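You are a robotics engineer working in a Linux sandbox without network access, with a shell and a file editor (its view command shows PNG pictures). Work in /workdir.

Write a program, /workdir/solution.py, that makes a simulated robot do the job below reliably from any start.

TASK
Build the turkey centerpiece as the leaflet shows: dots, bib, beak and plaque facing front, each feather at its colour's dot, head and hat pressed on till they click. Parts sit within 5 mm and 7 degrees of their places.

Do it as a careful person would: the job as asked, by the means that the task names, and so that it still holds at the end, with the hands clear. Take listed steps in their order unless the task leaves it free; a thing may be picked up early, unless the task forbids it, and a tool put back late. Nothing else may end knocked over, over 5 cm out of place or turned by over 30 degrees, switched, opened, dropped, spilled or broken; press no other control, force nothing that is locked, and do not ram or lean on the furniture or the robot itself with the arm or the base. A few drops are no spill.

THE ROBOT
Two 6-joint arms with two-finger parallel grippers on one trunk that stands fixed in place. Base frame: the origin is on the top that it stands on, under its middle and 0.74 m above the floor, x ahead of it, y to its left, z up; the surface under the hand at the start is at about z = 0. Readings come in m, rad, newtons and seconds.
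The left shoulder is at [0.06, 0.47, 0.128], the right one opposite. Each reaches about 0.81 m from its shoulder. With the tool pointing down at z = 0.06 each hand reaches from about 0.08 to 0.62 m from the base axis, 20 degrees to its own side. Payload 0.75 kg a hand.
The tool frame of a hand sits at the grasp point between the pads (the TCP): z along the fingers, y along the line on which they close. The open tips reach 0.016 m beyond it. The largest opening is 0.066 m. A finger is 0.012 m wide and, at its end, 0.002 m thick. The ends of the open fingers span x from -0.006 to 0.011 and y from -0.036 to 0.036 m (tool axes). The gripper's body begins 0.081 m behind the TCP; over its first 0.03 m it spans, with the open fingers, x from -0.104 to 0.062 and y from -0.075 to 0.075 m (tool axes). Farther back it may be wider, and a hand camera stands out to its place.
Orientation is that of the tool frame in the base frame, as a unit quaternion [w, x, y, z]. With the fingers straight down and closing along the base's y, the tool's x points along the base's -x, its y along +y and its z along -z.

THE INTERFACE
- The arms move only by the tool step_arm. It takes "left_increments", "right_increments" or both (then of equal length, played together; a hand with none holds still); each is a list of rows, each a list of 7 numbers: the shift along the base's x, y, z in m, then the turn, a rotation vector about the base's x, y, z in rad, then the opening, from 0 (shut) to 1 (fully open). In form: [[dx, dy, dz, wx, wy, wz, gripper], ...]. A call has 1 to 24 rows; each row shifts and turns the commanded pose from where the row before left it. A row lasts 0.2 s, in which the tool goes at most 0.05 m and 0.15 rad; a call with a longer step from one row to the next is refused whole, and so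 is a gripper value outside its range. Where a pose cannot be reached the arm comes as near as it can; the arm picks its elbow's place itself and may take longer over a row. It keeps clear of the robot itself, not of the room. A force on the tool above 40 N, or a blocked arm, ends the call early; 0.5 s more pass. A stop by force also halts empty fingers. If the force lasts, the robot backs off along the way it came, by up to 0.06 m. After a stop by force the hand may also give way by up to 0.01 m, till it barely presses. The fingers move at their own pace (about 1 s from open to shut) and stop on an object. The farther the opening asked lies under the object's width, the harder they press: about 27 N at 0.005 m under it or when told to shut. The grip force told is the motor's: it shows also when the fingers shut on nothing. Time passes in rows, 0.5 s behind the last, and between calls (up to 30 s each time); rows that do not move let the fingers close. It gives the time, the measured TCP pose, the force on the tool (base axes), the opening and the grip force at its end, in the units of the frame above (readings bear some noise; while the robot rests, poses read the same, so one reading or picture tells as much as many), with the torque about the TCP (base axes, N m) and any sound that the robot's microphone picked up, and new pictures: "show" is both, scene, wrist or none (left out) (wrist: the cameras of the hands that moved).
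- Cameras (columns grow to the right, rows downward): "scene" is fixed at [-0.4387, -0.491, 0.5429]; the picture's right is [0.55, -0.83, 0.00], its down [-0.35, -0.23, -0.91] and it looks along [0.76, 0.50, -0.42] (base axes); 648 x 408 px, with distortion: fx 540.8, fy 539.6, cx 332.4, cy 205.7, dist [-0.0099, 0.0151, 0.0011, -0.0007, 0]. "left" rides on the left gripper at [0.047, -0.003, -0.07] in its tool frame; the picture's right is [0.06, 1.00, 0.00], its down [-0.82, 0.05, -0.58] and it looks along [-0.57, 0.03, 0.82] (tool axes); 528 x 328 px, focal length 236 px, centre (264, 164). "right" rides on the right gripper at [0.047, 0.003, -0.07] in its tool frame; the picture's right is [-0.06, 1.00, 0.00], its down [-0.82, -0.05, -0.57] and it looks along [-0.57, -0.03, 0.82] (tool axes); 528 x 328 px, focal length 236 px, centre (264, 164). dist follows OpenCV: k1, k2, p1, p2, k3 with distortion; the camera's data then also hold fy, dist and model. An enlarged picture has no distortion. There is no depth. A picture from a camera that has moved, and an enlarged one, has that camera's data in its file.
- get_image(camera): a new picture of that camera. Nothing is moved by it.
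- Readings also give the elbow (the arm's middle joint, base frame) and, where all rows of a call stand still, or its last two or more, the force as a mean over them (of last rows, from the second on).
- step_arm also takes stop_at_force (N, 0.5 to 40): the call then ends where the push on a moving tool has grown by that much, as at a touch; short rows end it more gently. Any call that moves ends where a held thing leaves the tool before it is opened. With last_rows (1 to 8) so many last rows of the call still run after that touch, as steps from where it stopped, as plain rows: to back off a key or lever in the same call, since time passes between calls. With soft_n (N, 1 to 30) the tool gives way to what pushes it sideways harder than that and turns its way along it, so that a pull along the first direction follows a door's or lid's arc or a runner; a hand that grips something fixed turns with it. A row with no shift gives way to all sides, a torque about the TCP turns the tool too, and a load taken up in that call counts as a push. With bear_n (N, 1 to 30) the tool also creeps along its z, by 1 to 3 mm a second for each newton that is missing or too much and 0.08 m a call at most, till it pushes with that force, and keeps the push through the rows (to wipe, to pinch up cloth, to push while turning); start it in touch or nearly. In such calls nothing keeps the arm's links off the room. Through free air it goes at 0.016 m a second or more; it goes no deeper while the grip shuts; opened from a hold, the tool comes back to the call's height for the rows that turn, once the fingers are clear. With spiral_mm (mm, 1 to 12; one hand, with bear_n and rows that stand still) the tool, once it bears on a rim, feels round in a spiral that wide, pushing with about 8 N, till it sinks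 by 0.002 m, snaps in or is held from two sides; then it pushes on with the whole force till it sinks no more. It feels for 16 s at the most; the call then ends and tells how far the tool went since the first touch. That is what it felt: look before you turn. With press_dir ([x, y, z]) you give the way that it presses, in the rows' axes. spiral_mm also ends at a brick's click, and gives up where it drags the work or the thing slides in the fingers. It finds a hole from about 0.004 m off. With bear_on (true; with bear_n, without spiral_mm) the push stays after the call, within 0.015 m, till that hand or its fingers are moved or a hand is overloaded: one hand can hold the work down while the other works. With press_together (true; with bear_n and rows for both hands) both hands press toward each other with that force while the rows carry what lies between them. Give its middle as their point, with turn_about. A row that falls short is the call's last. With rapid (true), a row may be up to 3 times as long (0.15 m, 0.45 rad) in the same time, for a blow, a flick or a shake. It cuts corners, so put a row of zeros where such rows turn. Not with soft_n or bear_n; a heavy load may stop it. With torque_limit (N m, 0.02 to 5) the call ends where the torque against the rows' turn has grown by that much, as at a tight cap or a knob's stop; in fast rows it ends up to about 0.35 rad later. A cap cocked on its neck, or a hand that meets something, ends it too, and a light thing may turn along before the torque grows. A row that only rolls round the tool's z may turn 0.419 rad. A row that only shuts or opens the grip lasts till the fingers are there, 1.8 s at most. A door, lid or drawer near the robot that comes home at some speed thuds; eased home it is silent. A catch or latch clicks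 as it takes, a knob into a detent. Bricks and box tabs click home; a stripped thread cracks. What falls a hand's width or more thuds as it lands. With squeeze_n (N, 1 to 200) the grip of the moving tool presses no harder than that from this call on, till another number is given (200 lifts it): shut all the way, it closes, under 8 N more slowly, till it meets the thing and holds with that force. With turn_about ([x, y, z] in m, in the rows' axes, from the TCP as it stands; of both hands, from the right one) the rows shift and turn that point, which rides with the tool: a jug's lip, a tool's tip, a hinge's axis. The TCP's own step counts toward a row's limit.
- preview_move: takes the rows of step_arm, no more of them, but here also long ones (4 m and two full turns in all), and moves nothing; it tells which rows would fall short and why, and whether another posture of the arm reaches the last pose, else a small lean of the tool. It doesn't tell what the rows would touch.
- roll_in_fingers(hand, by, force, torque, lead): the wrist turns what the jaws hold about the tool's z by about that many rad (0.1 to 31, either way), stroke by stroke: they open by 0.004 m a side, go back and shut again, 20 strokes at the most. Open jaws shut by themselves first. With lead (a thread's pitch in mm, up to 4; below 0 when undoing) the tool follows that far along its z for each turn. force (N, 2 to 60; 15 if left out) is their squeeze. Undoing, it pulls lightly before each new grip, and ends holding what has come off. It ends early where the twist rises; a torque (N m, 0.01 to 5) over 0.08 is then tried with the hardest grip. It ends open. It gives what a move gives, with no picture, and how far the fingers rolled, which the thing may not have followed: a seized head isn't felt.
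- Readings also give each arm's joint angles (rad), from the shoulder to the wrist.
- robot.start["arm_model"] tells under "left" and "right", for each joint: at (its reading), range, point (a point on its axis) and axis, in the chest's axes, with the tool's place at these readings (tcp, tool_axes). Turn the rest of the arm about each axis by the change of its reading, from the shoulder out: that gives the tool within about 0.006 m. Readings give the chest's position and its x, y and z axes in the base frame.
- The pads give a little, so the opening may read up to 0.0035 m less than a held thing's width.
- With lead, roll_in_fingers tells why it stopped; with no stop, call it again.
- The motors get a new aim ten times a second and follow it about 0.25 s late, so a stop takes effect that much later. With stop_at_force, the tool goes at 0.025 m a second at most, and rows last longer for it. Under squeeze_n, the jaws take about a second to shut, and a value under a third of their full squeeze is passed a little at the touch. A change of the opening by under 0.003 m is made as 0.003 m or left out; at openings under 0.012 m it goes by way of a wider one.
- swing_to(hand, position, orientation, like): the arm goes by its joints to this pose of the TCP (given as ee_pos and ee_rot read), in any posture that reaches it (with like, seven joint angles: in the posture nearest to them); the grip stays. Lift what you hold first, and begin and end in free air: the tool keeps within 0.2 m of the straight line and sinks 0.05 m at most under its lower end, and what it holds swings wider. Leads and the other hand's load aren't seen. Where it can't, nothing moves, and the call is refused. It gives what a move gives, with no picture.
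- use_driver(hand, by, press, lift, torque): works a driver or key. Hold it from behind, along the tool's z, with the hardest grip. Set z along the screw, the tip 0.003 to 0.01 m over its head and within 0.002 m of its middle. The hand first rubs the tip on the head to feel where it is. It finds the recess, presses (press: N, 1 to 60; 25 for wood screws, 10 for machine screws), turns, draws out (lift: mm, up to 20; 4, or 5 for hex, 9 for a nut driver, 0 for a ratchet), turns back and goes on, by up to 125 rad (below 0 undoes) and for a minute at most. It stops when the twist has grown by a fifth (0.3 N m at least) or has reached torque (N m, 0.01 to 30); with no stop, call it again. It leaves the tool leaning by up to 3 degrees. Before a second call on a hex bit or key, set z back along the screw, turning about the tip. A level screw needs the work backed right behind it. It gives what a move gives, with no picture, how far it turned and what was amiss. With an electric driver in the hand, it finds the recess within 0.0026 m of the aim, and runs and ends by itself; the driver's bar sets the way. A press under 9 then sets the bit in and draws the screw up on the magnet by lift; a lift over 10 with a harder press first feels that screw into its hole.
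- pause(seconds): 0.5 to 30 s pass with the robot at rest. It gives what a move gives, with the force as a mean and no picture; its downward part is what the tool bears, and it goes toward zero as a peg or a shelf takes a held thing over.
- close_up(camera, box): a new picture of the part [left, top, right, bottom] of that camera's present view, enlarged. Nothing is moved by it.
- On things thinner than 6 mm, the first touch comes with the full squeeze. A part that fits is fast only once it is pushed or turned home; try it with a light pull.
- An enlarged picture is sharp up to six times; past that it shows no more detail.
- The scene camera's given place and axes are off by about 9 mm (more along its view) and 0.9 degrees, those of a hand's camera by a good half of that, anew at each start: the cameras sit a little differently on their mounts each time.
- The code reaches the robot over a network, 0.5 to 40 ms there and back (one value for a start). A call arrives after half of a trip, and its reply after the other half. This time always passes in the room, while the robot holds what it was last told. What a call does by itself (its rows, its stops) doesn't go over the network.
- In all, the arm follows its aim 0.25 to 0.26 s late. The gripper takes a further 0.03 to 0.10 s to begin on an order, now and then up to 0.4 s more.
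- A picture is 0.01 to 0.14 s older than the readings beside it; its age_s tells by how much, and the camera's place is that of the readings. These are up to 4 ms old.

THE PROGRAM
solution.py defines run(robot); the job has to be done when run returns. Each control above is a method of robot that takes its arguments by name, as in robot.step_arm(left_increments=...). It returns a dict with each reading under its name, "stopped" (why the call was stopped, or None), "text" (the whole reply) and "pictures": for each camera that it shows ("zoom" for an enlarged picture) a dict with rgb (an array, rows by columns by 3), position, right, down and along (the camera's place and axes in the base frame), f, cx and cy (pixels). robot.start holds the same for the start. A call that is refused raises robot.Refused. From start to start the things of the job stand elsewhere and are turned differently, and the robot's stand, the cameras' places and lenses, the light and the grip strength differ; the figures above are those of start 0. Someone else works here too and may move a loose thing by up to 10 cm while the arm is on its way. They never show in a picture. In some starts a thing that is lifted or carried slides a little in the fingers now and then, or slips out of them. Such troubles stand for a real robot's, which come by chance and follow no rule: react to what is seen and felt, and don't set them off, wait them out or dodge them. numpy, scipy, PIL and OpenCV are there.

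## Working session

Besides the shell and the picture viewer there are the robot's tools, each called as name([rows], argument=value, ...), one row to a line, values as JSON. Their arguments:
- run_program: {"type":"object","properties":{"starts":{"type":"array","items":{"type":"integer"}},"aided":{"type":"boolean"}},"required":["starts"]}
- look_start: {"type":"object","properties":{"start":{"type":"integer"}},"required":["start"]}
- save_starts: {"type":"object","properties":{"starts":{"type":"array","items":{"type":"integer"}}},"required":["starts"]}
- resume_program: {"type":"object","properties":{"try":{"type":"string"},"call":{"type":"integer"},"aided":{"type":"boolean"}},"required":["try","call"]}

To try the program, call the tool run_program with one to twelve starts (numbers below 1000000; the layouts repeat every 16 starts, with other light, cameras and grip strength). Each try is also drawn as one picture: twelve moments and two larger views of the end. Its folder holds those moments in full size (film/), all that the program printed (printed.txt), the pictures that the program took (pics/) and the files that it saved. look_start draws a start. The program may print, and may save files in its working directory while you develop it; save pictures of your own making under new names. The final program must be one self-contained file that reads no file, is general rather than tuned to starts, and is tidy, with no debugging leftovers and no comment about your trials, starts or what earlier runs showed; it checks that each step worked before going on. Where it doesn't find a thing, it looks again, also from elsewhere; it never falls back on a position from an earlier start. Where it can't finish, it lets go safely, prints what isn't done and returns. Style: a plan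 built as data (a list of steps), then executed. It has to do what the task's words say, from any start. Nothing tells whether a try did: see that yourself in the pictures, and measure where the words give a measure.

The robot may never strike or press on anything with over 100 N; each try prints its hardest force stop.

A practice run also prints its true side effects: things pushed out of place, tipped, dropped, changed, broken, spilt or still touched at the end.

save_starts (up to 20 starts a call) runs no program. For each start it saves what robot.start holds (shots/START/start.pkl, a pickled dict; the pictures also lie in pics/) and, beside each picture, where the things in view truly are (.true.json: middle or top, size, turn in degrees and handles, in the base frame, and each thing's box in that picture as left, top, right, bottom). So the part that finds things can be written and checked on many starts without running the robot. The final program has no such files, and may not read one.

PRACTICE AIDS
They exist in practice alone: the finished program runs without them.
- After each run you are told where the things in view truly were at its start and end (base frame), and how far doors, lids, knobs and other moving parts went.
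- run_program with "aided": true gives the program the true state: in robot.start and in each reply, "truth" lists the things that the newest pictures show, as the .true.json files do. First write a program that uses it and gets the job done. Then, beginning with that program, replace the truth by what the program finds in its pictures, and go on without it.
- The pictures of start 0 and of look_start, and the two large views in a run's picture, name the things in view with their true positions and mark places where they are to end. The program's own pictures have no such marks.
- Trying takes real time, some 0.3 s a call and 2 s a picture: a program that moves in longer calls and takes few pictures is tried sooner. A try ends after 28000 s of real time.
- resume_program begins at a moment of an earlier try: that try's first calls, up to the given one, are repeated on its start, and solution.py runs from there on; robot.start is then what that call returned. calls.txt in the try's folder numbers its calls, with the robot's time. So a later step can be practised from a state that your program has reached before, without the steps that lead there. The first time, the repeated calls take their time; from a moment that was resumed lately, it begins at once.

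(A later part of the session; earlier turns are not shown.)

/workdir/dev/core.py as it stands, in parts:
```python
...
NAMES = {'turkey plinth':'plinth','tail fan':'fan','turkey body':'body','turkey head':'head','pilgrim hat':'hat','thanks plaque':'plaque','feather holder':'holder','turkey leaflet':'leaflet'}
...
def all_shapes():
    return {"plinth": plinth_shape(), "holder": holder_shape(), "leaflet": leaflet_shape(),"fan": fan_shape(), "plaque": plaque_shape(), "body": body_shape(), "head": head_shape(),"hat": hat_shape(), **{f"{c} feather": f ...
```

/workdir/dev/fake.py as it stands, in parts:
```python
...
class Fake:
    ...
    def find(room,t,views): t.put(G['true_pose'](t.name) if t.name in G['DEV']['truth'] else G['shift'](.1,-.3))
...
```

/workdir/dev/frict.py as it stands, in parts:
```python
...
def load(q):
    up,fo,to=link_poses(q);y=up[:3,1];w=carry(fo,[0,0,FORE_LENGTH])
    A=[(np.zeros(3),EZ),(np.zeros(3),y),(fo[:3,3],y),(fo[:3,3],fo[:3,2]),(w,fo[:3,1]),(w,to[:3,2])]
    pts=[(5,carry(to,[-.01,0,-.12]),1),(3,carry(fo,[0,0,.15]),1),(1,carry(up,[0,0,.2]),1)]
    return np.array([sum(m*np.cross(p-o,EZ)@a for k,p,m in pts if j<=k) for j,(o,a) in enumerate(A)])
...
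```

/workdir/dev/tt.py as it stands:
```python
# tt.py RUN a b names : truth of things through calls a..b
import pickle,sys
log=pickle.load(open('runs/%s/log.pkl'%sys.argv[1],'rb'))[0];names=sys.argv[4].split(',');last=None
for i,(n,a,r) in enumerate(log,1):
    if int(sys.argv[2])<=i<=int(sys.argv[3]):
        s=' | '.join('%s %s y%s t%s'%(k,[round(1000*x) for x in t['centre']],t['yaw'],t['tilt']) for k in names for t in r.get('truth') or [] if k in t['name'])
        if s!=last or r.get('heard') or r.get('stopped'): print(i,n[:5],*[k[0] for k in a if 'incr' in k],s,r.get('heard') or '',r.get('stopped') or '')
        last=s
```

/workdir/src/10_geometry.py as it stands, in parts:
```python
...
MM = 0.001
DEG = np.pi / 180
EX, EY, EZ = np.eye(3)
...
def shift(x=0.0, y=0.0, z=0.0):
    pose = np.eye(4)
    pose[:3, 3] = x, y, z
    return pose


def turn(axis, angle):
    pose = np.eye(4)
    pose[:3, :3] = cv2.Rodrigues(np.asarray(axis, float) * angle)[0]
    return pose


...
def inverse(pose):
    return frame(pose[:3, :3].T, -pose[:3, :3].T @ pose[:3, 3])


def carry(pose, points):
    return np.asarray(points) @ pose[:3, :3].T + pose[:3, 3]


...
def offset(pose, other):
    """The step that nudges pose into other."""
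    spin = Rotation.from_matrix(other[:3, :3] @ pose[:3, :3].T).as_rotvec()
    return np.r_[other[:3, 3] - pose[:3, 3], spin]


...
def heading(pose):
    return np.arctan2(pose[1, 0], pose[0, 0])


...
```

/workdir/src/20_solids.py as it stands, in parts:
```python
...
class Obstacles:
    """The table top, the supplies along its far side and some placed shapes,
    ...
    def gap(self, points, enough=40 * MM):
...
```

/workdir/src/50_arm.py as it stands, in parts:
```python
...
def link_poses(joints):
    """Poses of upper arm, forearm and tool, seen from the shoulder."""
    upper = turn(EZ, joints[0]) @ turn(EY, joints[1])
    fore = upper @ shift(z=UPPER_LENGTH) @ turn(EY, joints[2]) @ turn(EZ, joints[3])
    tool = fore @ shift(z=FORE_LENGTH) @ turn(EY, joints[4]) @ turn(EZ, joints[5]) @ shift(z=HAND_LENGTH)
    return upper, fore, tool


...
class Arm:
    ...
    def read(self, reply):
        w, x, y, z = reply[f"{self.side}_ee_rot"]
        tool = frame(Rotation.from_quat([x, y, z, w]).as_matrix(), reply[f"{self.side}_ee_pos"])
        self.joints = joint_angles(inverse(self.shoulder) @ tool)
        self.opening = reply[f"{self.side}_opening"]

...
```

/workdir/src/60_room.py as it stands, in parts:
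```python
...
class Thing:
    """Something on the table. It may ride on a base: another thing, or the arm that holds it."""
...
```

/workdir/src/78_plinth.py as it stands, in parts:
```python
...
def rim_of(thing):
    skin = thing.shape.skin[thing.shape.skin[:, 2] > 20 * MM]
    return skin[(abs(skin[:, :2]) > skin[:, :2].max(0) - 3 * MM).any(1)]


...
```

```bash
cd /workdir && cat > /tmp/q.py <<'E'
import pickle,numpy as np,glob,sys,collections,os
keys=collections.Counter()
for d in sorted(glob.glob('runs/0[12]*')):
    if not os.path.exists(d+'/log.pkl'): continue
    log=pickle.load(open(d+'/log.pkl','rb'))[0];out=[]
    for i,(n,a,r) in enumerate(log,1):
        for k,v in r.items():
            if isinstance(v,str): 
                keys[k]+=1
                if 'reach' in k: out.append((i,k[:5],v[v.find(':')+2:][:75]))
    if out and d>'runs/016': print(d,len(out),out[:2])
print(keys)
E
python3 /tmp/q.py; grep -n "SETBACK" runs/021_start[2345]/dev.txt | cut -c1-160
```

```text
runs/016_start8 1 [(3, 'right', 'the arm is stretched; short by 0.012 m and 0.017 rad)')]
runs/017_start8 1 [(3, 'right', 'the arm is stretched; short by 0.012 m and 0.017 rad)')]
runs/018_start8 1 [(3, 'right', 'the arm is stretched; short by 0.012 m and 0.017 rad)')]
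runs/019_start8 1 [(3, 'right', 'the arm is stretched; short by 0.012 m and 0.017 rad)')]
runs/021_start0 42 [(335, 'right', "the arm can't take that pose from this posture; short by 0.033 m and 0.07 r"), (339, 'right', 'the arm would meet the other arm; short by 0.008 m and 0.017 rad)')]
runs/021_start1 28 [(270, 'left ', "the arm can't take that pose from this posture; short by 0.006 m and 0.017 "), (271, 'left ', "the arm can't take that pose from this posture; short by 0.006 m and 0.017 ")]
Counter({'taken': 617, '1.00 times; it has an f, cx and cy of its own': 65, '2.10 times; it has an f, cx and cy of its own': 55, '2.01 times; it has an f, cx and cy of its own': 49, 'right hand out of reach, approached as far as the arm can': 48, '1.99 times; it has an f, cx and cy of its own': 45, '4.98 times; it has an f, cx and cy of its own': 44, '4.97 times; it has an f, cx and cy of its own': 43, '1.43 times; it has an f, cx and cy of its own': 42, '1.50 times; it has an f, cx and cy of its own': 39, '2.00 times; it has an f, cx and cy of its own': 39, '1.51 times; it has an f, cx and cy of its own': 39, '2.83 times; it has an f, cx and cy of its own': 37, '2.84 times; it has an f, cx and cy of its own': 35, '2.85 times; it has an f, cx and cy of its own': 31, '1.28 times; it has an f, cx and cy of its own': 31, '1.53 times; it has an f, cx and cy of its own': 30, '1.45 times; it has an f, cx and cy of its own': 30, '2.14 times; it has an f, cx and cy of its own': 29, 'left hand out of reach, approached as far as the arm can': 29, '2.06 times; it has an f, cx and cy of its own': 28, '2.13 times; it has an f, cx and cy of its own': 27, '1.41 times; it has an f, cx and cy of its own': 27, '1.81 times; it has an f, cx and cy of its own': 26, '1.52 times; it has an f, cx and cy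 of its own': 26, '1.79 times; it has an f, cx and cy of its own': 25, '1.46 times; it has an f, cx and cy of its own': 25, '1.55 times; it has an f, cx and cy of its own': 25, '2.09 times; it has an f, cx and cy of its own': 24, '3.09 times; it has an f, cx and cy of its own': 24, '1.40 times; it has an f, cx and cy of its own': 23, '2.04 times; it has an f, cx and cy of its own': 23, '1.77 times; it has an f, cx and cy of its own': 23, '1.78 times; it has an f, cx and cy of its own': 23, '1.44 times; it has an f, cx and cy of its own': 23, '1.48 times; it has an f, cx and cy of its own': 23, '1.31 times; it has an f, cx and cy of its own': 23, '2.22 times; it has an f, cx and cy of its own': 22, '1.76 times; it has an f, cx and cy of its own': 22, '1.54 times; it has an f, cx and cy of its own': 21, '1.47 times; it has an f, cx and cy of its own': 21, '3.18 times; it has an f, cx and cy of its own': 21, '2.26 times; it has an f, cx and cy of its own': 21, '1.30 times; it has an f, cx and cy of its own': 21, '2.25 times; it has an f, cx and cy of its own': 20, '2.05 times; it has an f, cx and cy of its own': 20, '1.49 times; it has an f, cx and cy of its own': 20, '2.23 times; it has an f, cx and cy of its own': 20, '1.91 times; it has an f, cx and cy of its own': 20, '1.15 times; it has an f, cx and cy of its own': 20, '2.28 times; it has an f, cx and cy of its own': 19, '1.74 times; it has an f, cx and cy of its own': 19, '2.36 times; it has an f, cx and cy of its own': 19, '2.12 times; it has an f, cx and cy of its own': 19, '1.80 times; it has an f, cx and cy of its own': 19, '1.16 times; it has an f, cx and cy of its own': 19, '1.62 times; it has an f, cx and cy of its own': 19, '1.32 times; it has an f, cx and cy of its own': 19, '1.39 times; it has an f, cx and cy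 of its own': 19, '1.37 times; it has an f, cx and cy of its own': 19, '2.02 times; it has an f, cx and cy of its own': 19, 'heard': 19, '2.17 times; it has an f, cx and cy of its own': 18, '2.50 times; it has an f, cx and cy of its own': 18, '1.58 times; it has an f, cx and cy of its own': 18, '1.42 times; it has an f, cx and cy of its own': 18, '1.20 times; it has an f, cx and cy of its own': 18, '1.36 times; it has an f, cx and cy of its own': 17, '1.83 times; it has an f, cx and cy of its own': 17, '1.61 times; it has an f, cx and cy of its own': 17, '1.69 times; it has an f, cx and cy of its own': 17, '1.29 times; it has an f, cx and cy of its own': 17, '1.75 times; it has an f, cx and cy of its own': 16, '2.38 times; it has an f, cx and cy of its own': 16, '1.60 times; it has an f, cx and cy of its own': 16, '1.88 times; it has an f, cx and cy of its own': 16, '4.15 times; it has an f, cx and cy of its own': 16, '1.21 times; it has an f, cx and cy of its own': 16, '1.84 times; it has an f, cx and cy of its own': 15, '1.57 times; it has an f, cx and cy of its own': 15, '1.87 times; it has an f, cx and cy of its own': 15, '1.24 times; it has an f, cx and cy of its own': 15, '2.58 times; it has an f, cx and cy of its own': 15, '1.66 times; it has an f, cx and cy of its own': 15, '1.56 times; it has an f, cx and cy of its own': 14, '3.07 times; it has an f, cx and cy of its own': 14, '1.70 times; it has an f, cx and cy of its own': 14, '2.31 times; it has an f, cx and cy of its own': 14, '2.08 times; it has an f, cx and cy of its own': 14, '2.56 times; it has an f, cx and cy of its own': 14, '1.86 times; it has an f, cx and cy of its own': 13, '1.93 times; it has an f, cx and cy of its own': 13, '1.35 times; it has an f, cx and cy of its own': 13, '1.96 times; it has an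 f, cx and cy of its own': 13, '2.48 times; it has an f, cx and cy of its own': 13, '1.18 times; it has an f, cx and cy of its own': 13, '1.22 times; it has an f, cx and cy of its own': 13, '3.12 times; it has an f, cx and cy of its own': 13, '3.38 times; it has an f, cx and cy of its own': 13, '2.34 times; it has an f, cx and cy of its own': 13, '2.29 times; it has an f, cx and cy of its own': 13, '1.98 times; it has an f, cx and cy of its own': 12, '1.85 times; it has an f, cx and cy of its own': 12, '1.71 times; it has an f, cx and cy of its own': 12, '2.82 times; it has an f, cx and cy of its own': 12, '1.95 times; it has an f, cx and cy of its own': 12, '2.33 times; it has an f, cx and cy of its own': 12, '1.26 times; it has an f, cx and cy of its own': 12, '2.20 times; it has an f, cx and cy of its own': 12, '1.19 times; it has an f, cx and cy of its own': 12, '1.59 times; it has an f, cx and cy of its own': 12, '1.67 times; it has an f, cx and cy of its own': 12, '1.23 times; it has an f, cx and cy of its own': 12, '2.15 times; it has an f, cx and cy of its own': 12, '2.98 times; it has an f, cx and cy of its own': 12, '1.63 times; it has an f, cx and cy of its own': 12, '3.77 times; it has an f, cx and cy of its own': 12, '2.47 times; it has an f, cx and cy of its own': 12, '1.25 times; it has an f, cx and cy of its own': 12, '2.54 times; it has an f, cx and cy of its own': 12, '3.22 times; it has an f, cx and cy of its own': 12, '2.07 times; it has an f, cx and cy of its own': 11, '2.19 times; it has an f, cx and cy of its own': 11, '1.73 times; it has an f, cx and cy of its own': 11, '4.09 times; it has an f, cx and cy of its own': 11, '1.82 times; it has an f, cx and cy of its own': 11, '4.37 times; it has an f, cx and cy of its own': 11, '1.68 times; it has an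 f, cx and cy of its own': 11, '1.17 times; it has an f, cx and cy of its own': 11, '1.34 times; it has an f, cx and cy of its own': 11, '1.90 times; it has an f, cx and cy of its own': 11, '2.42 times; it has an f, cx and cy of its own': 11, '2.52 times; it has an f, cx and cy of its own': 10, '1.94 times; it has an f, cx and cy of its own': 10, '1.65 times; it has an f, cx and cy of its own': 10, '2.39 times; it has an f, cx and cy of its own': 10, '2.24 times; it has an f, cx and cy of its own': 10, '1.89 times; it has an f, cx and cy of its own': 10, '1.13 times; it has an f, cx and cy of its own': 10, '1.27 times; it has an f, cx and cy of its own': 10, '3.15 times; it has an f, cx and cy of its own': 10, '2.93 times; it has an f, cx and cy of its own': 9, '2.18 times; it has an f, cx and cy of its own': 9, '2.78 times; it has an f, cx and cy of its own': 9, '3.28 times; it has an f, cx and cy of its own': 9, '2.11 times; it has an f, cx and cy of its own': 9, '5.03 times; it has an f, cx and cy of its own': 9, '1.64 times; it has an f, cx and cy of its own': 9, '1.11 times; it has an f, cx and cy of its own': 9, '1.38 times; it has an f, cx and cy of its own': 9, '3.20 times; it has an f, cx and cy of its own': 9, '2.73 times; it has an f, cx and cy of its own': 9, '4.55 times; it has an f, cx and cy of its own': 9, '2.16 times; it has an f, cx and cy of its own': 8, '1.92 times; it has an f, cx and cy of its own': 8, '2.21 times; it has an f, cx and cy of its own': 8, '2.43 times; it has an f, cx and cy of its own': 8, '1.08 times; it has an f, cx and cy of its own': 8, '3.01 times; it has an f, cx and cy of its own': 8, '1.33 times; it has an f, cx and cy of its own': 8, '2.41 times; it has an f, cx and cy of its own': 8, '3.00 times; it has an f, cx and cy of its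 own': 8, '2.95 times; it has an f, cx and cy of its own': 8, '3.03 times; it has an f, cx and cy of its own': 8, '3.31 times; it has an f, cx and cy of its own': 8, '4.21 times; it has an f, cx and cy of its own': 8, '4.49 times; it has an f, cx and cy of its own': 8, '4.47 times; it has an f, cx and cy of its own': 8, '2.44 times; it has an f, cx and cy of its own': 7, '2.27 times; it has an f, cx and cy of its own': 7, '2.62 times; it has an f, cx and cy of its own': 7, '1.12 times; it has an f, cx and cy of its own': 7, '1.09 times; it has an f, cx and cy of its own': 7, '1.06 times; it has an f, cx and cy of its own': 7, '3.81 times; it has an f, cx and cy of its own': 7, '3.05 times; it has an f, cx and cy of its own': 7, '3.24 times; it has an f, cx and cy of its own': 7, '3.25 times; it has an f, cx and cy of its own': 7, '4.89 times; it has an f, cx and cy of its own': 6, '1.10 times; it has an f, cx and cy of its own': 6, '2.60 times; it has an f, cx and cy of its own': 6, '3.14 times; it has an f, cx and cy of its own': 6, '4.51 times; it has an f, cx and cy of its own': 6, '2.97 times; it has an f, cx and cy of its own': 5, '2.68 times; it has an f, cx and cy of its own': 5, '3.02 times; it has an f, cx and cy of its own': 5, 'stopped': 5, 'stopped in row 2 (right hand)': 5, '1.14 times; it has an f, cx and cy of its own': 5, '1.07 times; it has an f, cx and cy of its own': 5, '4.62 times; it has an f, cx and cy of its own': 5, '2.35 times; it has an f, cx and cy of its own': 5, '3.73 times; it has an f, cx and cy of its own': 5, '3.04 times; it has an f, cx and cy of its own': 5, '4.10 times; it has an f, cx and cy of its own': 5, '2.76 times; it has an f, cx and cy of its own': 5, '3.34 times; it has an f, cx and cy of its own': 5, '2.71 times; it has an f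, cx and cy of its own': 5, '3.85 times; it has an f, cx and cy of its own': 5, '3.45 times; it has an f, cx and cy of its own': 5, '2.37 times; it has an f, cx and cy of its own': 4, '2.32 times; it has an f, cx and cy of its own': 4, '4.82 times; it has an f, cx and cy of its own': 4, '2.72 times; it has an f, cx and cy of its own': 4, '2.03 times; it has an f, cx and cy of its own': 4, '2.81 times; it has an f, cx and cy of its own': 4, '2.51 times; it has an f, cx and cy of its own': 4, '2.90 times; it has an f, cx and cy of its own': 4, '3.16 times; it has an f, cx and cy of its own': 4, '2.55 times; it has an f, cx and cy of its own': 4, '4.32 times; it has an f, cx and cy of its own': 4, '4.19 times; it has an f, cx and cy of its own': 4, '4.40 times; it has an f, cx and cy of its own': 4, '4.12 times; it has an f, cx and cy of its own': 4, '4.05 times; it has an f, cx and cy of its own': 4, '2.64 times; it has an f, cx and cy of its own': 4, '2.65 times; it has an f, cx and cy of its own': 4, '3.32 times; it has an f, cx and cy of its own': 4, '4.03 times; it has an f, cx and cy of its own': 4, '2.80 times; it has an f, cx and cy of its own': 4, '3.41 times; it has an f, cx and cy of its own': 3, '3.64 times; it has an f, cx and cy of its own': 3, '2.67 times; it has an f, cx and cy of its own': 3, '4.43 times; it has an f, cx and cy of its own': 3, '4.33 times; it has an f, cx and cy of its own': 3, '2.45 times; it has an f, cx and cy of its own': 3, '3.11 times; it has an f, cx and cy of its own': 3, '4.93 times; it has an f, cx and cy of its own': 3, '4.26 times; it has an f, cx and cy of its own': 3, '4.36 times; it has an f, cx and cy of its own': 3, '3.35 times; it has an f, cx and cy of its own': 3, '3.95 times; it has an f, cx and cy of its own': 3, '4.00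 times; it has an f, cx and cy of its own': 3, '1.72 times; it has an f, cx and cy of its own': 3, '2.87 times; it has an f, cx and cy of its own': 3, '4.80 times; it has an f, cx and cy of its own': 3, '3.88 times; it has an f, cx and cy of its own': 3, '4.06 times; it has an f, cx and cy of its own': 3, '3.49 times; it has an f, cx and cy of its own': 3, '4.84 times; it has an f, cx and cy of its own': 2, '3.94 times; it has an f, cx and cy of its own': 2, '2.46 times; it has an f, cx and cy of its own': 2, '1.04 times; it has an f, cx and cy of its own': 2, '2.40 times; it has an f, cx and cy of its own': 2, '2.88 times; it has an f, cx and cy of its own': 2, '2.69 times; it has an f, cx and cy of its own': 2, '2.53 times; it has an f, cx and cy of its own': 2, '3.72 times; it has an f, cx and cy of its own': 2, '3.36 times; it has an f, cx and cy of its own': 2, '2.74 times; it has an f, cx and cy of its own': 2, '3.47 times; it has an f, cx and cy of its own': 2, '1.97 times; it has an f, cx and cy of its own': 2, '3.43 times; it has an f, cx and cy of its own': 2, '2.75 times; it has an f, cx and cy of its own': 2, '3.54 times; it has an f, cx and cy of its own': 1, '3.59 times; it has an f, cx and cy of its own': 1, '4.90 times; it has an f, cx and cy of its own': 1, '2.61 times; it has an f, cx and cy of its own': 1, '2.89 times; it has an f, cx and cy of its own': 1, '1.05 times; it has an f, cx and cy of its own': 1, '4.29 times; it has an f, cx and cy of its own': 1, '4.69 times; it has an f, cx and cy of its own': 1, '4.56 times; it has an f, cx and cy of its own': 1, '3.83 times; it has an f, cx and cy of its own': 1, '2.79 times; it has an f, cx and cy of its own': 1, '4.67 times; it has an f, cx and cy of its own': 1, '2.92 times; it has an f, cx and cy of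 its own': 1, '2.63 times; it has an f, cx and cy of its own': 1, '4.16 times; it has an f, cx and cy of its own': 1, '3.57 times; it has an f, cx and cy of its own': 1, '4.75 times; it has an f, cx and cy of its own': 1, '2.49 times; it has an f, cx and cy of its own': 1, '3.86 times; it has an f, cx and cy of its own': 1, '3.80 times; it has an f, cx and cy of its own': 1, '3.97 times; it has an f, cx and cy of its own': 1, '3.42 times; it has an f, cx and cy of its own': 1, '2.59 times; it has an f, cx and cy of its own': 1, 'the left upper arm leant on something, up to 8 N': 1, 'the left upper arm leant on something, up to 5 N': 1, '3.74 times; it has an f, cx and cy of its own': 1, '1.03 times; it has an f, cx and cy of its own': 1, '3.26 times; it has an f, cx and cy of its own': 1, '1.01 times; it has an f, cx and cy of its own': 1, '1.02 times; it has an f, cx and cy of its own': 1, '3.69 times; it has an f, cx and cy of its own': 1, '3.50 times; it has an f, cx and cy of its own': 1})
runs/021_start2/dev.txt:29:[210] !! SETBACK in recheck : the yellow feather is not where it was
runs/021_start2/dev.txt:41:[249] !! SETBACK in recheck : the green feather is not where it was
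runs/021_start2/dev.txt:42:[266] !! SETBACK in find_missing : the green feather is not in the holder
runs/021_start2/dev.txt:43:[286] !! SETBACK in recheck : the green feather is not where it was
runs/021_start2/dev.txt:44:[304] !! SETBACK in find_missing : the green feather is not in the holder
runs/021_start2/dev.txt:45:[321] !! SETBACK in find_missing : the green feather is not in the holder
runs/021_start3/dev.txt:146:[541] !! SETBACK in mount : the body does not go into its place
runs/021_start5/dev.txt:14:[144] !! SETBACK in recheck : the plinth is not where it was
```

```bash
cd /workdir && python3 dev/tt.py 021_start2 1 400 holder,plinth | awk '{k=$0; sub(/^[0-9]+ [a-z_]+ [lr]? ?/,"",k); if (k!=p) print; p=k}' | cut -c1-150 | head -50; grep -n "==\|slide\|took\|plinth sup" runs/021_start2/dev.txt | head -30 | cut -c1-150
```

```text
1 step_ l holder [331, 222, 13] y-118.0 t0 | plinth [262, -75, 16] y177.0 t0  
13 step_ l plinth [262, -75, 16] y177.0 t0  
21 step_ l holder [331, 222, 13] y-118.0 t0 | plinth [262, -75, 16] y177.0 t0  
31 step_ l plinth [262, -75, 16] y177.0 t0  
49 step_ r holder [331, 222, 13] y-118.0 t0 | plinth [262, -75, 16] y177.0 t0  
51 step_ r plinth [262, -75, 16] y177.0 t0  
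57 step_ r holder [331, 222, 13] y-118.0 t0 | plinth [262, -75, 16] y177.0 t0  
59 step_ r plinth [262, -75, 16] y177.0 t0  
66 step_ l holder [331, 222, 13] y-118.0 t0 | plinth [262, -75, 16] y177.0 t0  
75 step_ l plinth [262, -75, 16] y177.0 t0  
77 step_ l holder [331, 222, 13] y-118.0 t0 | plinth [262, -75, 16] y177.0 t0  
82 step_ l plinth [262, -75, 16] y177.0 t0  
85 step_ l holder [331, 222, 13] y-118.0 t0 | plinth [262, -75, 16] y177.0 t0  
97 step_ l plinth [262, -75, 16] y177.0 t0  
102 step_ r holder [331, 222, 13] y-118.0 t0 | plinth [262, -75, 16] y177.0 t0  
104 step_ r plinth [262, -75, 16] y177.0 t0  
109 step_ l holder [331, 222, 13] y-118.0 t0 | plinth [262, -75, 16] y177.0 t0  
112 step_ l plinth [262, -75, 16] y177.0 t0  
114 step_ r holder [331, 222, 13] y-118.0 t0 | plinth [262, -75, 16] y177.0 t0  
117 step_ r plinth [262, -75, 16] y177.0 t0  
119 step_ l holder [331, 222, 13] y-118.0 t0 | plinth [262, -75, 16] y177.0 t0  
124 step_ l plinth [262, -75, 16] y177.0 t0  
145 step_ r holder [331, 222, 13] y-118.0 t0 | plinth [262, -75, 16] y177.0 t0  
148 step_ r plinth [262, -75, 16] y177.0 t0  
156 step_ r holder [331, 222, 13] y-118.0 t0 | plinth [262, -75, 16] y177.0 t0  
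163 step_ r holder [331, 222, 13] y-118.0 t0 | plinth [262, -74, 16] y177.0 t0  
164 step_ r holder [331, 222, 13] y-118.0 t0 | plinth [248, -58, 16] y-126.0 t0  
165 step_ r holder [331, 222, 13] y-118.0 t0 | plinth [288, -50, 16] y-46.0 t0  
166 step_ r holder [331, 222, 13] y-118.0 t0 | plinth [336, -11, 16] y22.0 t0  
167 step_ r holder [329, 238, 13] y-120.0 t0 | plinth [340, 19, 16] y25.0 t0  
168 step_ r holder [325, 246, 13] y-122.0 t0 | plinth [335, 28, 16] y26.0 t0  
169 step_ r holder [325, 246, 13] y-122.0 t0 | plinth [334, 29, 16] y26.0 t0  
262 step_ r plinth [334, 29, 16] y26.0 t0  
263 step_ r holder [325, 246, 13] y-122.0 t0 | plinth [334, 29, 16] y26.0 t0  
277 step_ r plinth [334, 29, 16] y26.0 t0  
278 step_ r holder [325, 246, 13] y-122.0 t0 | plinth [334, 29, 16] y26.0 t0  
297 step_ r plinth [334, 29, 16] y26.0 t0  
298 step_ r holder [325, 246, 13] y-122.0 t0 | plinth [334, 29, 16] y26.0 t0  
314 step_ r plinth [334, 29, 16] y26.0 t0  
315 step_ r holder [325, 246, 13] y-122.0 t0 | plinth [334, 29, 16] y26.0 t0  
1:[0] == learn how the arms and cameras err t 0 cpu 0
3:[84] == find the kit t 191 cpu 7
11:[154] == turn the plinth to where both hands reach it t 348 cpu 21
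12:[154]  slide 75 [  64.6  101.6 -151.1] to [0.33 0.03]
15:[163]  took plinth right lean 10 op 33.5
16:[174]    plinth sup 0.92 [ 1.9  2.  -0.4]
17:[174] == fit the fan t 395 cpu 25
20:[181]  took fan right lean 20 op 18.0
25:[203]    plinth sup 0.69 [0.3 0.  0. ]
28:[204] == fit the yellow feather t 462 cpu 26
32:[223]  took yellow feather left lean 20 op 6.8
37:[243]    plinth sup 0.89 [ 0.8  0.5 -0.1]
40:[244] == fit the green feather t 548 cpu 28
```

```bash
cd /workdir && cat > /tmp/q.py <<'E'
exec(open('/workdir/dev/core.py').read())
for d in sorted(glob.glob('runs/021*')):
    log=pickle.load(open(d+'/log.pkl','rb'))[0]
    print(d,[(i,k) for i,(n,a,r) in enumerate(log,1) for k in r if 'leant' in k])
    V=pickle.load(open(d+'/views.pkl','rb'))
    v=next(v for v in V if len(v['things'])==15)
    T={NAMES.get(t['name'],t['name']):t for n,a,r in log[:v['call']] for t in r.get('truth') or []}
    for n in('holder','plinth','leaflet'):
        P=v['things'][n];print('  ',n,(P[:2,3]-T[n]['centre'][:2])/MM,round((heading(P)/DEG-T[n]['yaw']+180)%360-180,1),end='')
    print()
E
python3 /tmp/q.py; head -14 runs/021_start2/dev.txt | cut -c1-120
```

```text
runs/021_start0 []
   holder [ 9.41 -3.45] 178.9   plinth [ 4.86 -2.27] -1.0   leaflet [ 7.41 -7.05] -1.0
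runs/021_start1 [(478, 'the left upper arm leant on something, up to 8 N'), (479, 'the left upper arm leant on something, up to 5 N')]
   holder [ 1.57 -2.15] -179.9   plinth [-0.74 -4.63] 0.0   leaflet [ 3.14 -1.99] -0.3
runs/021_start2 []
   holder [4.04 4.3 ] 179.6   plinth [5.66 3.35] 0.8   leaflet [5.81 5.44] 0.5
runs/021_start3 []
   holder [-0.15  0.51] -179.8   plinth [-0.16 -1.88] -0.4   leaflet [ 1.67 -0.46] 0.1
runs/021_start4 []
   holder [ 4.04 -2.91] 179.6   plinth [ 2.95 -3.29] -0.8   leaflet [ 4.94 -7.02] -1.0
runs/021_start5 []
   holder [3.34 0.42] 179.3   plinth [ 0.87 -0.63] 0.1   leaflet [ 4.3  -1.23] 0.3
[0] == learn how the arms and cameras err t 0 cpu 0
[43]  identify plinth [ 0.26 -0.09] True sup 1.00
[84] == find the kit t 191 cpu 7
[116]  identify leaflet [0.64 0.23] True sup 0.95
[121]  identify holder [0.33 0.22] True sup 0.78
[127]  identify fan [ 0.38 -0.27] True sup 0.84
[137]  identify body [ 0.53 -0.29] True sup 0.82
[141]  identify plaque [ 0.17 -0.34] True sup 0.99
[151]  identify head [ 0.27 -0.22] True sup 0.91
[154]  identify hat [ 0.28 -0.37] True sup 0.88
[154] == turn the plinth to where both hands reach it t 348 cpu 21
[154]  slide 75 [  64.6  101.6 -151.1] to [0.33 0.03]
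[158]    recheck sup 0.97 [ 0.2 -0.8  0.5 -0.1  0.1  0. ]
[160]    recheck sup 0.95 [-0.2 -0.1 -0.2 -0.1  0.1 -0. ]
```

```bash
cd /workdir && cat > /tmp/q.py <<'E'
exec(open('/workdir/dev/core.py').read())
V=pickle.load(open('runs/021_start2/views.pkl','rb'));S=all_shapes()
v=next(v for v in V if v['call']>=158)
H=v['things']['holder'];P=v['things']['plinth'];print(H,P)
G=shift(.332,.030)@turn(EZ,26.7*DEG)
rim=rim_of(Thing('plinth',S['plinth']));print(len(rim),np.unique(rim[:,2].round(3)))
O=Obstacles([(S['holder'],H)]);print(O.gap(carry(G,rim)))
print(carry(inverse(G)@H,S['holder'].points)[:4]/MM)
E
python3 /tmp/q.py
```

```text
[[ 0.48 -0.88  0.    0.34]
 [ 0.88  0.48  0.    0.23]
 [ 0.    0.    1.    0.  ]
 [ 0.    0.    0.    1.  ]] [[-1.   -0.04  0.    0.27]
 [ 0.04 -1.    0.   -0.07]
 [ 0.    0.    1.    0.  ]
 [ 0.    0.    0.    1.  ]]
21 [0.02 0.03 0.03 0.03]
0.018487382520227913
[[224.88 188.28   0.  ]
 [224.88 188.28  26.  ]
 [ 31.4   53.14  26.  ]
 [ 31.4   53.14   0.  ]]
```

```bash
cd /workdir && sed -n '/fit the body/,/set the head on/p' runs/021_start3/dev.txt | cut -c1-130; sed -n 12,16p runs/021_start5/dev.txt | cut -c1-120; python3 dev/tt.py 021_start5 130 146 plinth | cut -c1-80| uniq -f3; grep -h "seen height\|insert h\|bear\|examine h" runs/021_start[345]/dev.txt | cut -c1-120
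```

```text
[451] == fit the body t 1006 cpu 35
[458]    recheck sup 0.79 [ 0.6 -0.8  0.9  0.1 -0.1 -0.2]
[460]    recheck sup 0.72 [-0.  -0.1  0.3  0.   0.1 -0.1]
[463]  took body left lean 10 op 17.7
[470]    cmp r sup 0.87 0.80 [ 0.3  0.4 -0.6  0.  -0.1  0.1]
[473]    cmp r sup 0.92 0.74 [-1.9 -1.   2.1 -0.2  0.2 -0.1]
[474]    cmp l sup 0.95 0.77 [ 0.1  0.2 -0.3  0.1  0.  -0. ]
[481]  insert body OUT [-8.6 -0.1  4.3 -0.8 -0.7 -0.3] body [306, 45, 69] y25.0 t7
[484]    plinth sup 0.91 [ 0.   0.8 -0.4]
[486]    cmp r sup 0.92 0.44 [ 4.5  1.2 -1.4 -1.3  0.  -0.3]
[490]    cmp r sup 0.85 0.61 [ 2.  -3.   1.9 -0.5 -1.1  0.7]
[491]    cmp l sup 0.88 0.54 [ 0.6  0.1 -0.1  0.2 -0.8 -0.4]
[498]  insert body OUT [-7.  -0.5  5.3 -0.5 -0.3  0. ] body [305, 44, 70] y25.0 t8
[501]    plinth sup 0.87 [ 0.8  0.1 -0.1]
[502]    cmp r sup 0.86 0.62 [ 2.8 -1.8  0.3  0.2 -1.3  0.9]
[506]    cmp r sup 0.92 0.47 [ 1.1  0.8 -0.5 -0.4 -0.2  0. ]
[507]    cmp l sup 0.86 0.52 [ 0.8  0.  -0.   0.4 -1.1 -0.3]
[511]  insert body OUT [-10.1  -8.   18.4  -2.   -0.2  -1. ] body [303, 37, 83] y23.0 t7
[514]    plinth sup 0.92 [-0.9 -0.1 -0.1]
[515]    cmp r sup 0.93 0.71 [ 4.   1.3 -0.2 -0.7 -5.9 -0.1]
[519]    cmp r sup 0.88 0.82 [ 0.2 -0.3 -0.1  0.2 -0.4 -0.6]
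[520]    cmp l sup 0.95 0.77 [-0.2 -0.3  0.2  0.   0.  -0. ]
[524]  insert body OUT [-15.2  -6.8  18.6  -1.8  -0.1  -0.8] body [301, 36, 84] y25.0 t5
[527]    plinth sup 0.87 [ 1.2 -0.3  0.2]
[529]    cmp r sup 0.87 0.84 [ 6.1 -2.7  1.  -0.6 -4.6  0.3]
[533]    cmp r sup 0.95 0.71 [ 0.9  0.6 -1.1 -0.3  0.1 -0.1]
[534]    cmp l sup 0.92 0.80 [-0.1 -0.3  0.3  0.   0.1  0.1]
[538]  insert body OUT [-14.8  -6.1  20.4  -1.6   0.1  -0.3] body [300, 36, 85] y25.0 t3
[541]    plinth sup 0.93 [-1.3  0.4 -0.2]
[541] !! SETBACK in mount : the body does not go into its place
[550]  set down [0.13 0.04]
[555]    recheck sup 0.86 [-2.6 -3.2 -0.6 -0.1  0.2 -4.1]
[557]    recheck sup 0.78 [ 0.4 -0.5  0.7 -0.1 -0.  -0.2]
[561]  took body left lean 10 op 17.8
[570]    cmp r sup 0.85 0.79 [-0.2  0.4 -1.  -0.7 -0.1  2.1]
[573]    cmp r sup 0.82 0.91 [-0.4 -0.7  0.6  0.3 -0.1 -0.2]
[574]    cmp l sup 0.84 0.83 [ 0.   0.1 -0.1  0.1  0.   0. ]
[581]  insert body IN [-0.5 -2.1  2.  -0.7 -0.1 -0.2] body [310, 46, 67] y25.0 t1
[585]    plinth sup 0.85 [ 0.9 -0.4  0.3]
[586]    cmp r sup 0.83 0.87 [ 2.4 -1.2 -0.5 -0.3  0.3 -0.5]
[586]  examine body True [ 2.4 -1.2 -0.5 -0.3  0.3 -0.5] body [310, 47, 66] y25.0 t0
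[586] == set the head on t 1298 cpu 41
[137]  slide 41 [  36.4  -39.4 -132.1] to [0.31 0.05]
[142]    recheck sup 0.98 [-0.4  0.6  1.2  0.1 -0.1  0. ]
[144] !! SETBACK in recheck : the plinth is not where it was
[150]  identify plinth [0.28 0.09] True sup 0.92
[150]  slide 46 [ -12.4  -55.1 -132.1] to [0.31 0.05]
130 close plinth [275, 90, 16] y163.0 t0  
143 step_ l plinth [324, 105, 16] y163.0 t0  
[616]    seen height 5.0
[618]  insert head IN [-1.3 -0.2  2.   0.4 -0.9  0.3] head [311, 41, 127] y15.0 t2
[623]  examine head True [ -0.7   0.6   1.9   0.1  -0.5 -10.3] head [311, 42, 127] y15.0 t1
[646]  examine head True [-0.  -0.9  0.2 -0.6 -0.6 -0.5] head [312, 43, 127] y25.0 t1
[678]    seen height 0.3
[680]  insert hat IN [-1.   1.1  0.6 -0.1 -0.2  0. ] hat [309, 46, 155] y45.0 t1
[685]  examine hat True [-0.  -0.3  0.1 -0.9 -0.5  1.5] hat [310, 47, 154] y44.0 t0
[755]  examine head True [ 0.3 -1.8  0.8 -0.8 -0.4 -1.1] head [312, 43, 126] y25.0 t0
[756]  examine hat True [-0.1 -0.1  0.2  0.1 -0.7  3.7] hat [310, 47, 154] y44.0 t0
[511]    seen height 6.0
[513]  insert head IN [-1.6 -0.   5.8  0.9  0.7 -0.2] head [311, 45, 132] y34.0 t0
[518]  examine head True [-0.8  0.6  6.3 -0.7 -0.6  0.6] head [311, 45, 132] y34.0 t0
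[537]  bear True left [0.1 1.1 0.3]
[546]  examine head True [ 0.1 -2.1  1.2 -0.2 -0.2 -0. ] head [311, 45, 126] y34.0 t0
[575]    seen height 1.2
[577]  insert hat IN [ 0.8 -0.   1.9  0.3  0.2 -0.2] hat [309, 50, 156] y108.0 t1
[582]  examine hat True [-0.3  0.2  1.3  0.3  1.3  0.3] hat [309, 49, 156] y108.0 t0
[594]  bear True left [-0.6 -0.7  2.4]
[599]  examine hat True [ 0.2 -0.4 -0.2 -0.7  0.1 -1.1] hat [309, 49, 154] y108.0 t0
[648]  examine head True [-0.1 -2.6  0.8 -0.4 -0.2  0.3] head [311, 45, 126] y34.0 t0
[649]  examine hat True [ 0.4  0.6 -0.1  0.8 -0.5 -4.2] hat [309, 49, 154] y108.0 t0
[490]    seen height 6.3
[492]  insert head IN [ 0.2 -0.2  5.5  1.  -1.1  0.1] head [317, 44, 131] y37.0 t1
[497]  examine head True [-0.1  0.8  5.6  1.3  1.4  2.2] head [317, 44, 131] y37.0 t1
[514]  bear True left [-1.2  1.  -2.1]
[523]  examine head True [-0.  -2.4  1.3 -0.2 -0.4 -2.1] head [317, 44, 126] y33.0 t0
[553]    seen height 2.0
[555]  insert hat IN [-0.5  1.8  1.2  0.1  0.2 -0.2] hat [314, 47, 155] y-116.0 t1
[560]  examine hat True [-0.4 -0.3  0.3 -0.3  0.3 -0.7] hat [314, 48, 154] y-116.0 t0
[633]  examine head True [ 0.8 -1.3  1.4 -0.6  1.2 -0.6] head [317, 44, 126] y33.0 t0
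[634]  examine hat True [ 0.5 -1.  -0.6 -0.5 -0.4  0.6] hat [314, 48, 154] y-116.0 t0
```

```bash
cd /workdir && cat > dev/path.py <<'E'
# path.py RUN a b name : per call, tool goal vs. reached (plinth axes) and truth
exec(open('/workdir/dev/core.py').read())
run='runs/'+sys.argv[1];a,b=map(int,sys.argv[2:4]);name=sys.argv[4]
M=pickle.load(open(run+'/moves.pkl','rb'));log=pickle.load(open(run+'/log.pkl','rb'))[0];V=pickle.load(open(run+'/views.pkl','rb'))
v=[v for v in V if v['call']<=a][-1];R=v['things']['plinth'][:3,:3];first=None
for m in M:
    if a<=m['call']<=b and m['held']:
        g,q=link_poses(m['path'][-1])[2],link_poses(m['q'])[2];first=g if first is None else first
        f=lambda p,o:np.r_[offset(o,p)[:3]@R/MM,offset(o,p)[3:]@R/DEG].round(1)
        r=log[m['call']-1][2];T={NAMES.get(t['name'],t['name']):t for t in r.get('truth') or []}
        s=''
        if name in T and 'plinth' in T: s='%s tilt %s | plinth %s'%(((np.array(T[name]['centre'])-T['plinth']['centre'])@R/MM).round(),T[name]['tilt'],(np.array(T['plinth']['centre'][:2])/MM))
        print(m['call'],'goal',f(g,first),'miss',f(q,g),'F',(np.array(r[m['side']+'_ft_force'])@R).round(),s)
E
python3 dev/path.py 021_start3 474 483 body; python3 dev/path.py 021_start3 491 499 body;python3 dev/path.py 021_start3 574 582 body; grep -h "insert [fbp][aol]" runs/021_start?/dev.txt | cut -c1-110
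```

```text
475 goal [0. 0. 0. 0. 0. 0.] miss [ 1.1  0.1  0.2 -0.1 -0.2  0.2] F [ 1.  3. -2.] [ 5. -0. 71.] tilt 11 | plinth [310.  49.]
476 goal [-4. -4. -4. -0.  0.  0.] miss [1.  0.4 2.5 0.  0.2 0. ] F [-0.  9. -3.] [ 0. -4. 69.] tilt 11 | plinth [310.  49.]
477 goal [-10.7 -10.6 -12.4  -0.    0.   -0. ] miss [ 1.2  1.2 -0.6  0.3 -0.4  0.1] F [ 0.  4. -2.] [ -6. -10.  58.] tilt 12 | plinth [310.  49.]
478 goal [ -0.2   4.4 -20.6  -9.1   6.6  -1. ] miss [-6.3  1.2  6.5 -0.2 -0.3 -0.4] F [-4. -5. 10.] [-4. -2. 56.] tilt 5 | plinth [310.  49.]
479 goal [ -6.1   5.3 -23.6  -9.1   6.6  -1. ] miss [-1.7  0.9  7.2 -0.1 -0.4  0. ] F [-1. -2.  9.] [-4. -2. 54.] tilt 6 | plinth [310.  49.]
480 goal [ -7.1   5.9 -26.6  -9.1   6.6  -1. ] miss [-1.4  0.3  9.3 -0.3 -0.6 -0.1] F [-1. -4. 10.] [-5. -2. 53.] tilt 7 | plinth [310.  49.]
481 goal [ -7.6   5.8 -29.6  -9.1   6.6  -1. ] miss [-1.   1.  12.4 -0.8 -0.7 -0.2] F [-2.  8.  9.] [-5. -2. 53.] tilt 7 | plinth [310.  49.]
482 goal [-8.5  6.9  4.9 -9.9  5.9 -1.3] miss [ 0.2  1.5 -1.8  0.3  0.  -0.1] F [ 1.  3. -2.] [-4. -1. 73.] tilt 7 | plinth [309.  49.]
483 goal [ 4.  4.  4.  0. -0. -0.] miss [-1.6  1.2 -0.3  0.1 -0.1 -0.1] F [ 1.  5. -2.] [11.  4. 74.] tilt 15 | plinth [309.  49.]
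492 goal [0. 0. 0. 0. 0. 0.] miss [-0.   0.5  0.7 -0.  -0.1  0. ] F [ 0.  4. -1.] [ 3. -0. 71.] tilt 15 | plinth [309.  49.]
493 goal [-4. -4. -4. -0.  0.  0.] miss [-1.1 -0.7 -1.3 -0.3 -0.1 -0.1] F [ 0. -7.  0.] [-2. -6. 64.] tilt 15 | plinth [309.  49.]
494 goal [-10.7 -10.6 -12.4  -0.    0.   -0. ] miss [ 2.5  1.5  1.7  0.1 -0.   0.1] F [-0. -8.  3.] [ -5. -10.  59.] tilt 15 | plinth [309.  49.]
495 goal [ -0.2   4.3 -20.   -9.1   6.6  -1. ] miss [-4.3  1.1  6.6 -0.1 -0.1 -0.5] F [-1. -1.  8.] [-5. -3. 56.] tilt 7 | plinth [309.  49.]
496 goal [ -4.5   5.1 -23.   -9.1   6.6  -1. ] miss [-1.3  0.5  8.4 -0.1 -0.2 -0.1] F [-2.  3.  8.] [-6. -3. 55.] tilt 8 | plinth [309.  49.]
497 goal [ -5.4   5.4 -26.   -9.1   6.6  -1. ] miss [-0.9  0.2 10.3 -0.2 -0.3 -0. ] F [-2. -6. 12.] [-6. -3. 54.] tilt 8 | plinth [309.  49.]
498 goal [ -6.    5.3 -29.   -9.1   6.6  -1. ] miss [-0.4  0.5 13.3 -0.5 -0.3  0.1] F [-1.  4. 11.] [-6. -3. 54.] tilt 8 | plinth [309.  49.]
499 goal [-6.3  5.9  5.5 -9.6  6.2 -0.9] miss [-0.3 -0.9 -1.2  0.1  0.1 -0.1] F [ 0.  0. -2.] [-6. -4. 74.] tilt 8 | plinth [309.  49.]
575 goal [0. 0. 0. 0. 0. 0.] miss [ 0.6 -0.7 -1.5 -0.1 -0.3  0.1] F [ 1. -9.  1.] [ 5. -1. 69.] tilt 12 | plinth [309.  49.]
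576 goal [-4.1 -4.  -4.  -0.   0.   0. ] miss [ 0.6  0.2  5.5 -0.2  0.2  0.2] F [-2. 15. -4.] [ 1. -5. 72.] tilt 11 | plinth [309.  49.]
577 goal [-10.7 -10.7 -12.5  -0.    0.    0.1] miss [ 2.9  0.9  3.4  0.  -0.1  0.5] F [ 0. 11. -2.] [ -3. -10.  61.] tilt 12 | plinth [309.  49.]
578 goal [  0.3   4.6 -20.   -9.1   6.5  -1.1] miss [ 0.8 -0.   1.2 -0.1 -0.1 -0.1] F [1. 1. 1.] [-0. -3. 51.] tilt 1 | plinth [309.  49.]
579 goal [  1.3   4.4 -23.   -9.1   6.5  -1.1] miss [-0.3  0.3  4.1 -0.2  0.1 -0.2] F [ 0. -8.  9.] [-0. -3. 51.] tilt 1 | plinth [309.  49.]
580 goal [  0.9   4.3 -26.   -9.1   6.5  -1.1] miss [ 0.1  0.6  7.1 -0.5 -0.  -0.2] F [1. 1. 6.] [-0. -3. 51.] tilt 1 | plinth [309.  49.]
581 goal [  1.    4.1 -29.   -9.1   6.5  -1.1] miss [-0.   0.8 10.  -0.7 -0.1 -0.2] F [ 1.  1. 11.] [-0. -3. 51.] tilt 1 | plinth [309.  49.]
[191]  insert fan IN [-2.1 -1.6  0.4  0.1  0.2  0.3] fan [279, 97, 62] y32.0 t0
[567]  insert body IN [ 0.3 -0.2  1.3  0.2 -0.3 -0.1] body [310, 48, 66] y31.0 t0
[251]  insert fan IN [-1.6 -1.4  1.5  0.1 -0.3 -0.2] fan [291, 119, 62] y31.0 t0
[199]  insert fan IN [ 0.  -0.1  0.7  0.1 -0.3  0. ] fan [309, 79, 62] y26.0 t0
[207]  insert fan IN [-0.6 -0.9  0.5  0.1 -0.3  0.1] fan [286, 99, 62] y25.0 t0
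[481]  insert body OUT [-8.6 -0.1  4.3 -0.8 -0.7 -0.3] body [306, 45, 69] y25.0 t7
[498]  insert body OUT [-7.  -0.5  5.3 -0.5 -0.3  0. ] body [305, 44, 70] y25.0 t8
[511]  insert body OUT [-10.1  -8.   18.4  -2.   -0.2  -1. ] body [303, 37, 83] y23.0 t7
[524]  insert body OUT [-15.2  -6.8  18.6  -1.8  -0.1  -0.8] body [301, 36, 84] y25.0 t5
[538]  insert body OUT [-14.8  -6.1  20.4  -1.6   0.1  -0.3] body [300, 36, 85] y25.0 t3
[581]  insert body IN [-0.5 -2.1  2.  -0.7 -0.1 -0.2] body [310, 46, 67] y25.0 t1
[714]  insert plaque IN [ 0.2 -0.3  1.8  0.3 -0.6 -0.1] plaque [335, -6, 40] y25.0 t1
[215]  insert fan IN [ 0.4  0.6  1.   0.2 -0.  -0.1] fan [277, 98, 62] y34.0 t0
[473]  insert body IN [ 0.4  0.   1.2 -0.  -0.  -0.3] body [309, 49, 67] y33.0 t1
[627]  insert plaque IN [ 0.5 -0.5  1.8  0.4 -0.6  0.1] plaque [341, 1, 39] y34.0 t1
[194]  insert fan IN [-0.2  0.1  0.1  0.2 -0.2  0. ] fan [281, 96, 62] y35.0 t0
[455]  insert body IN [-1.  -1.7  1.4  0.  -0.2  0.2] body [314, 47, 67] y34.0 t1
[589]  insert plaque OUT [ 2.5 -0.   2.3 -0.  -0.5  0.4] plaque [348, 1, 39] y35.0 t1
[604]  insert plaque IN [ 1.5 -1.7  0.3 -0.1 -0.1  0.1] plaque [348, 1, 39] y35.0 t1
```

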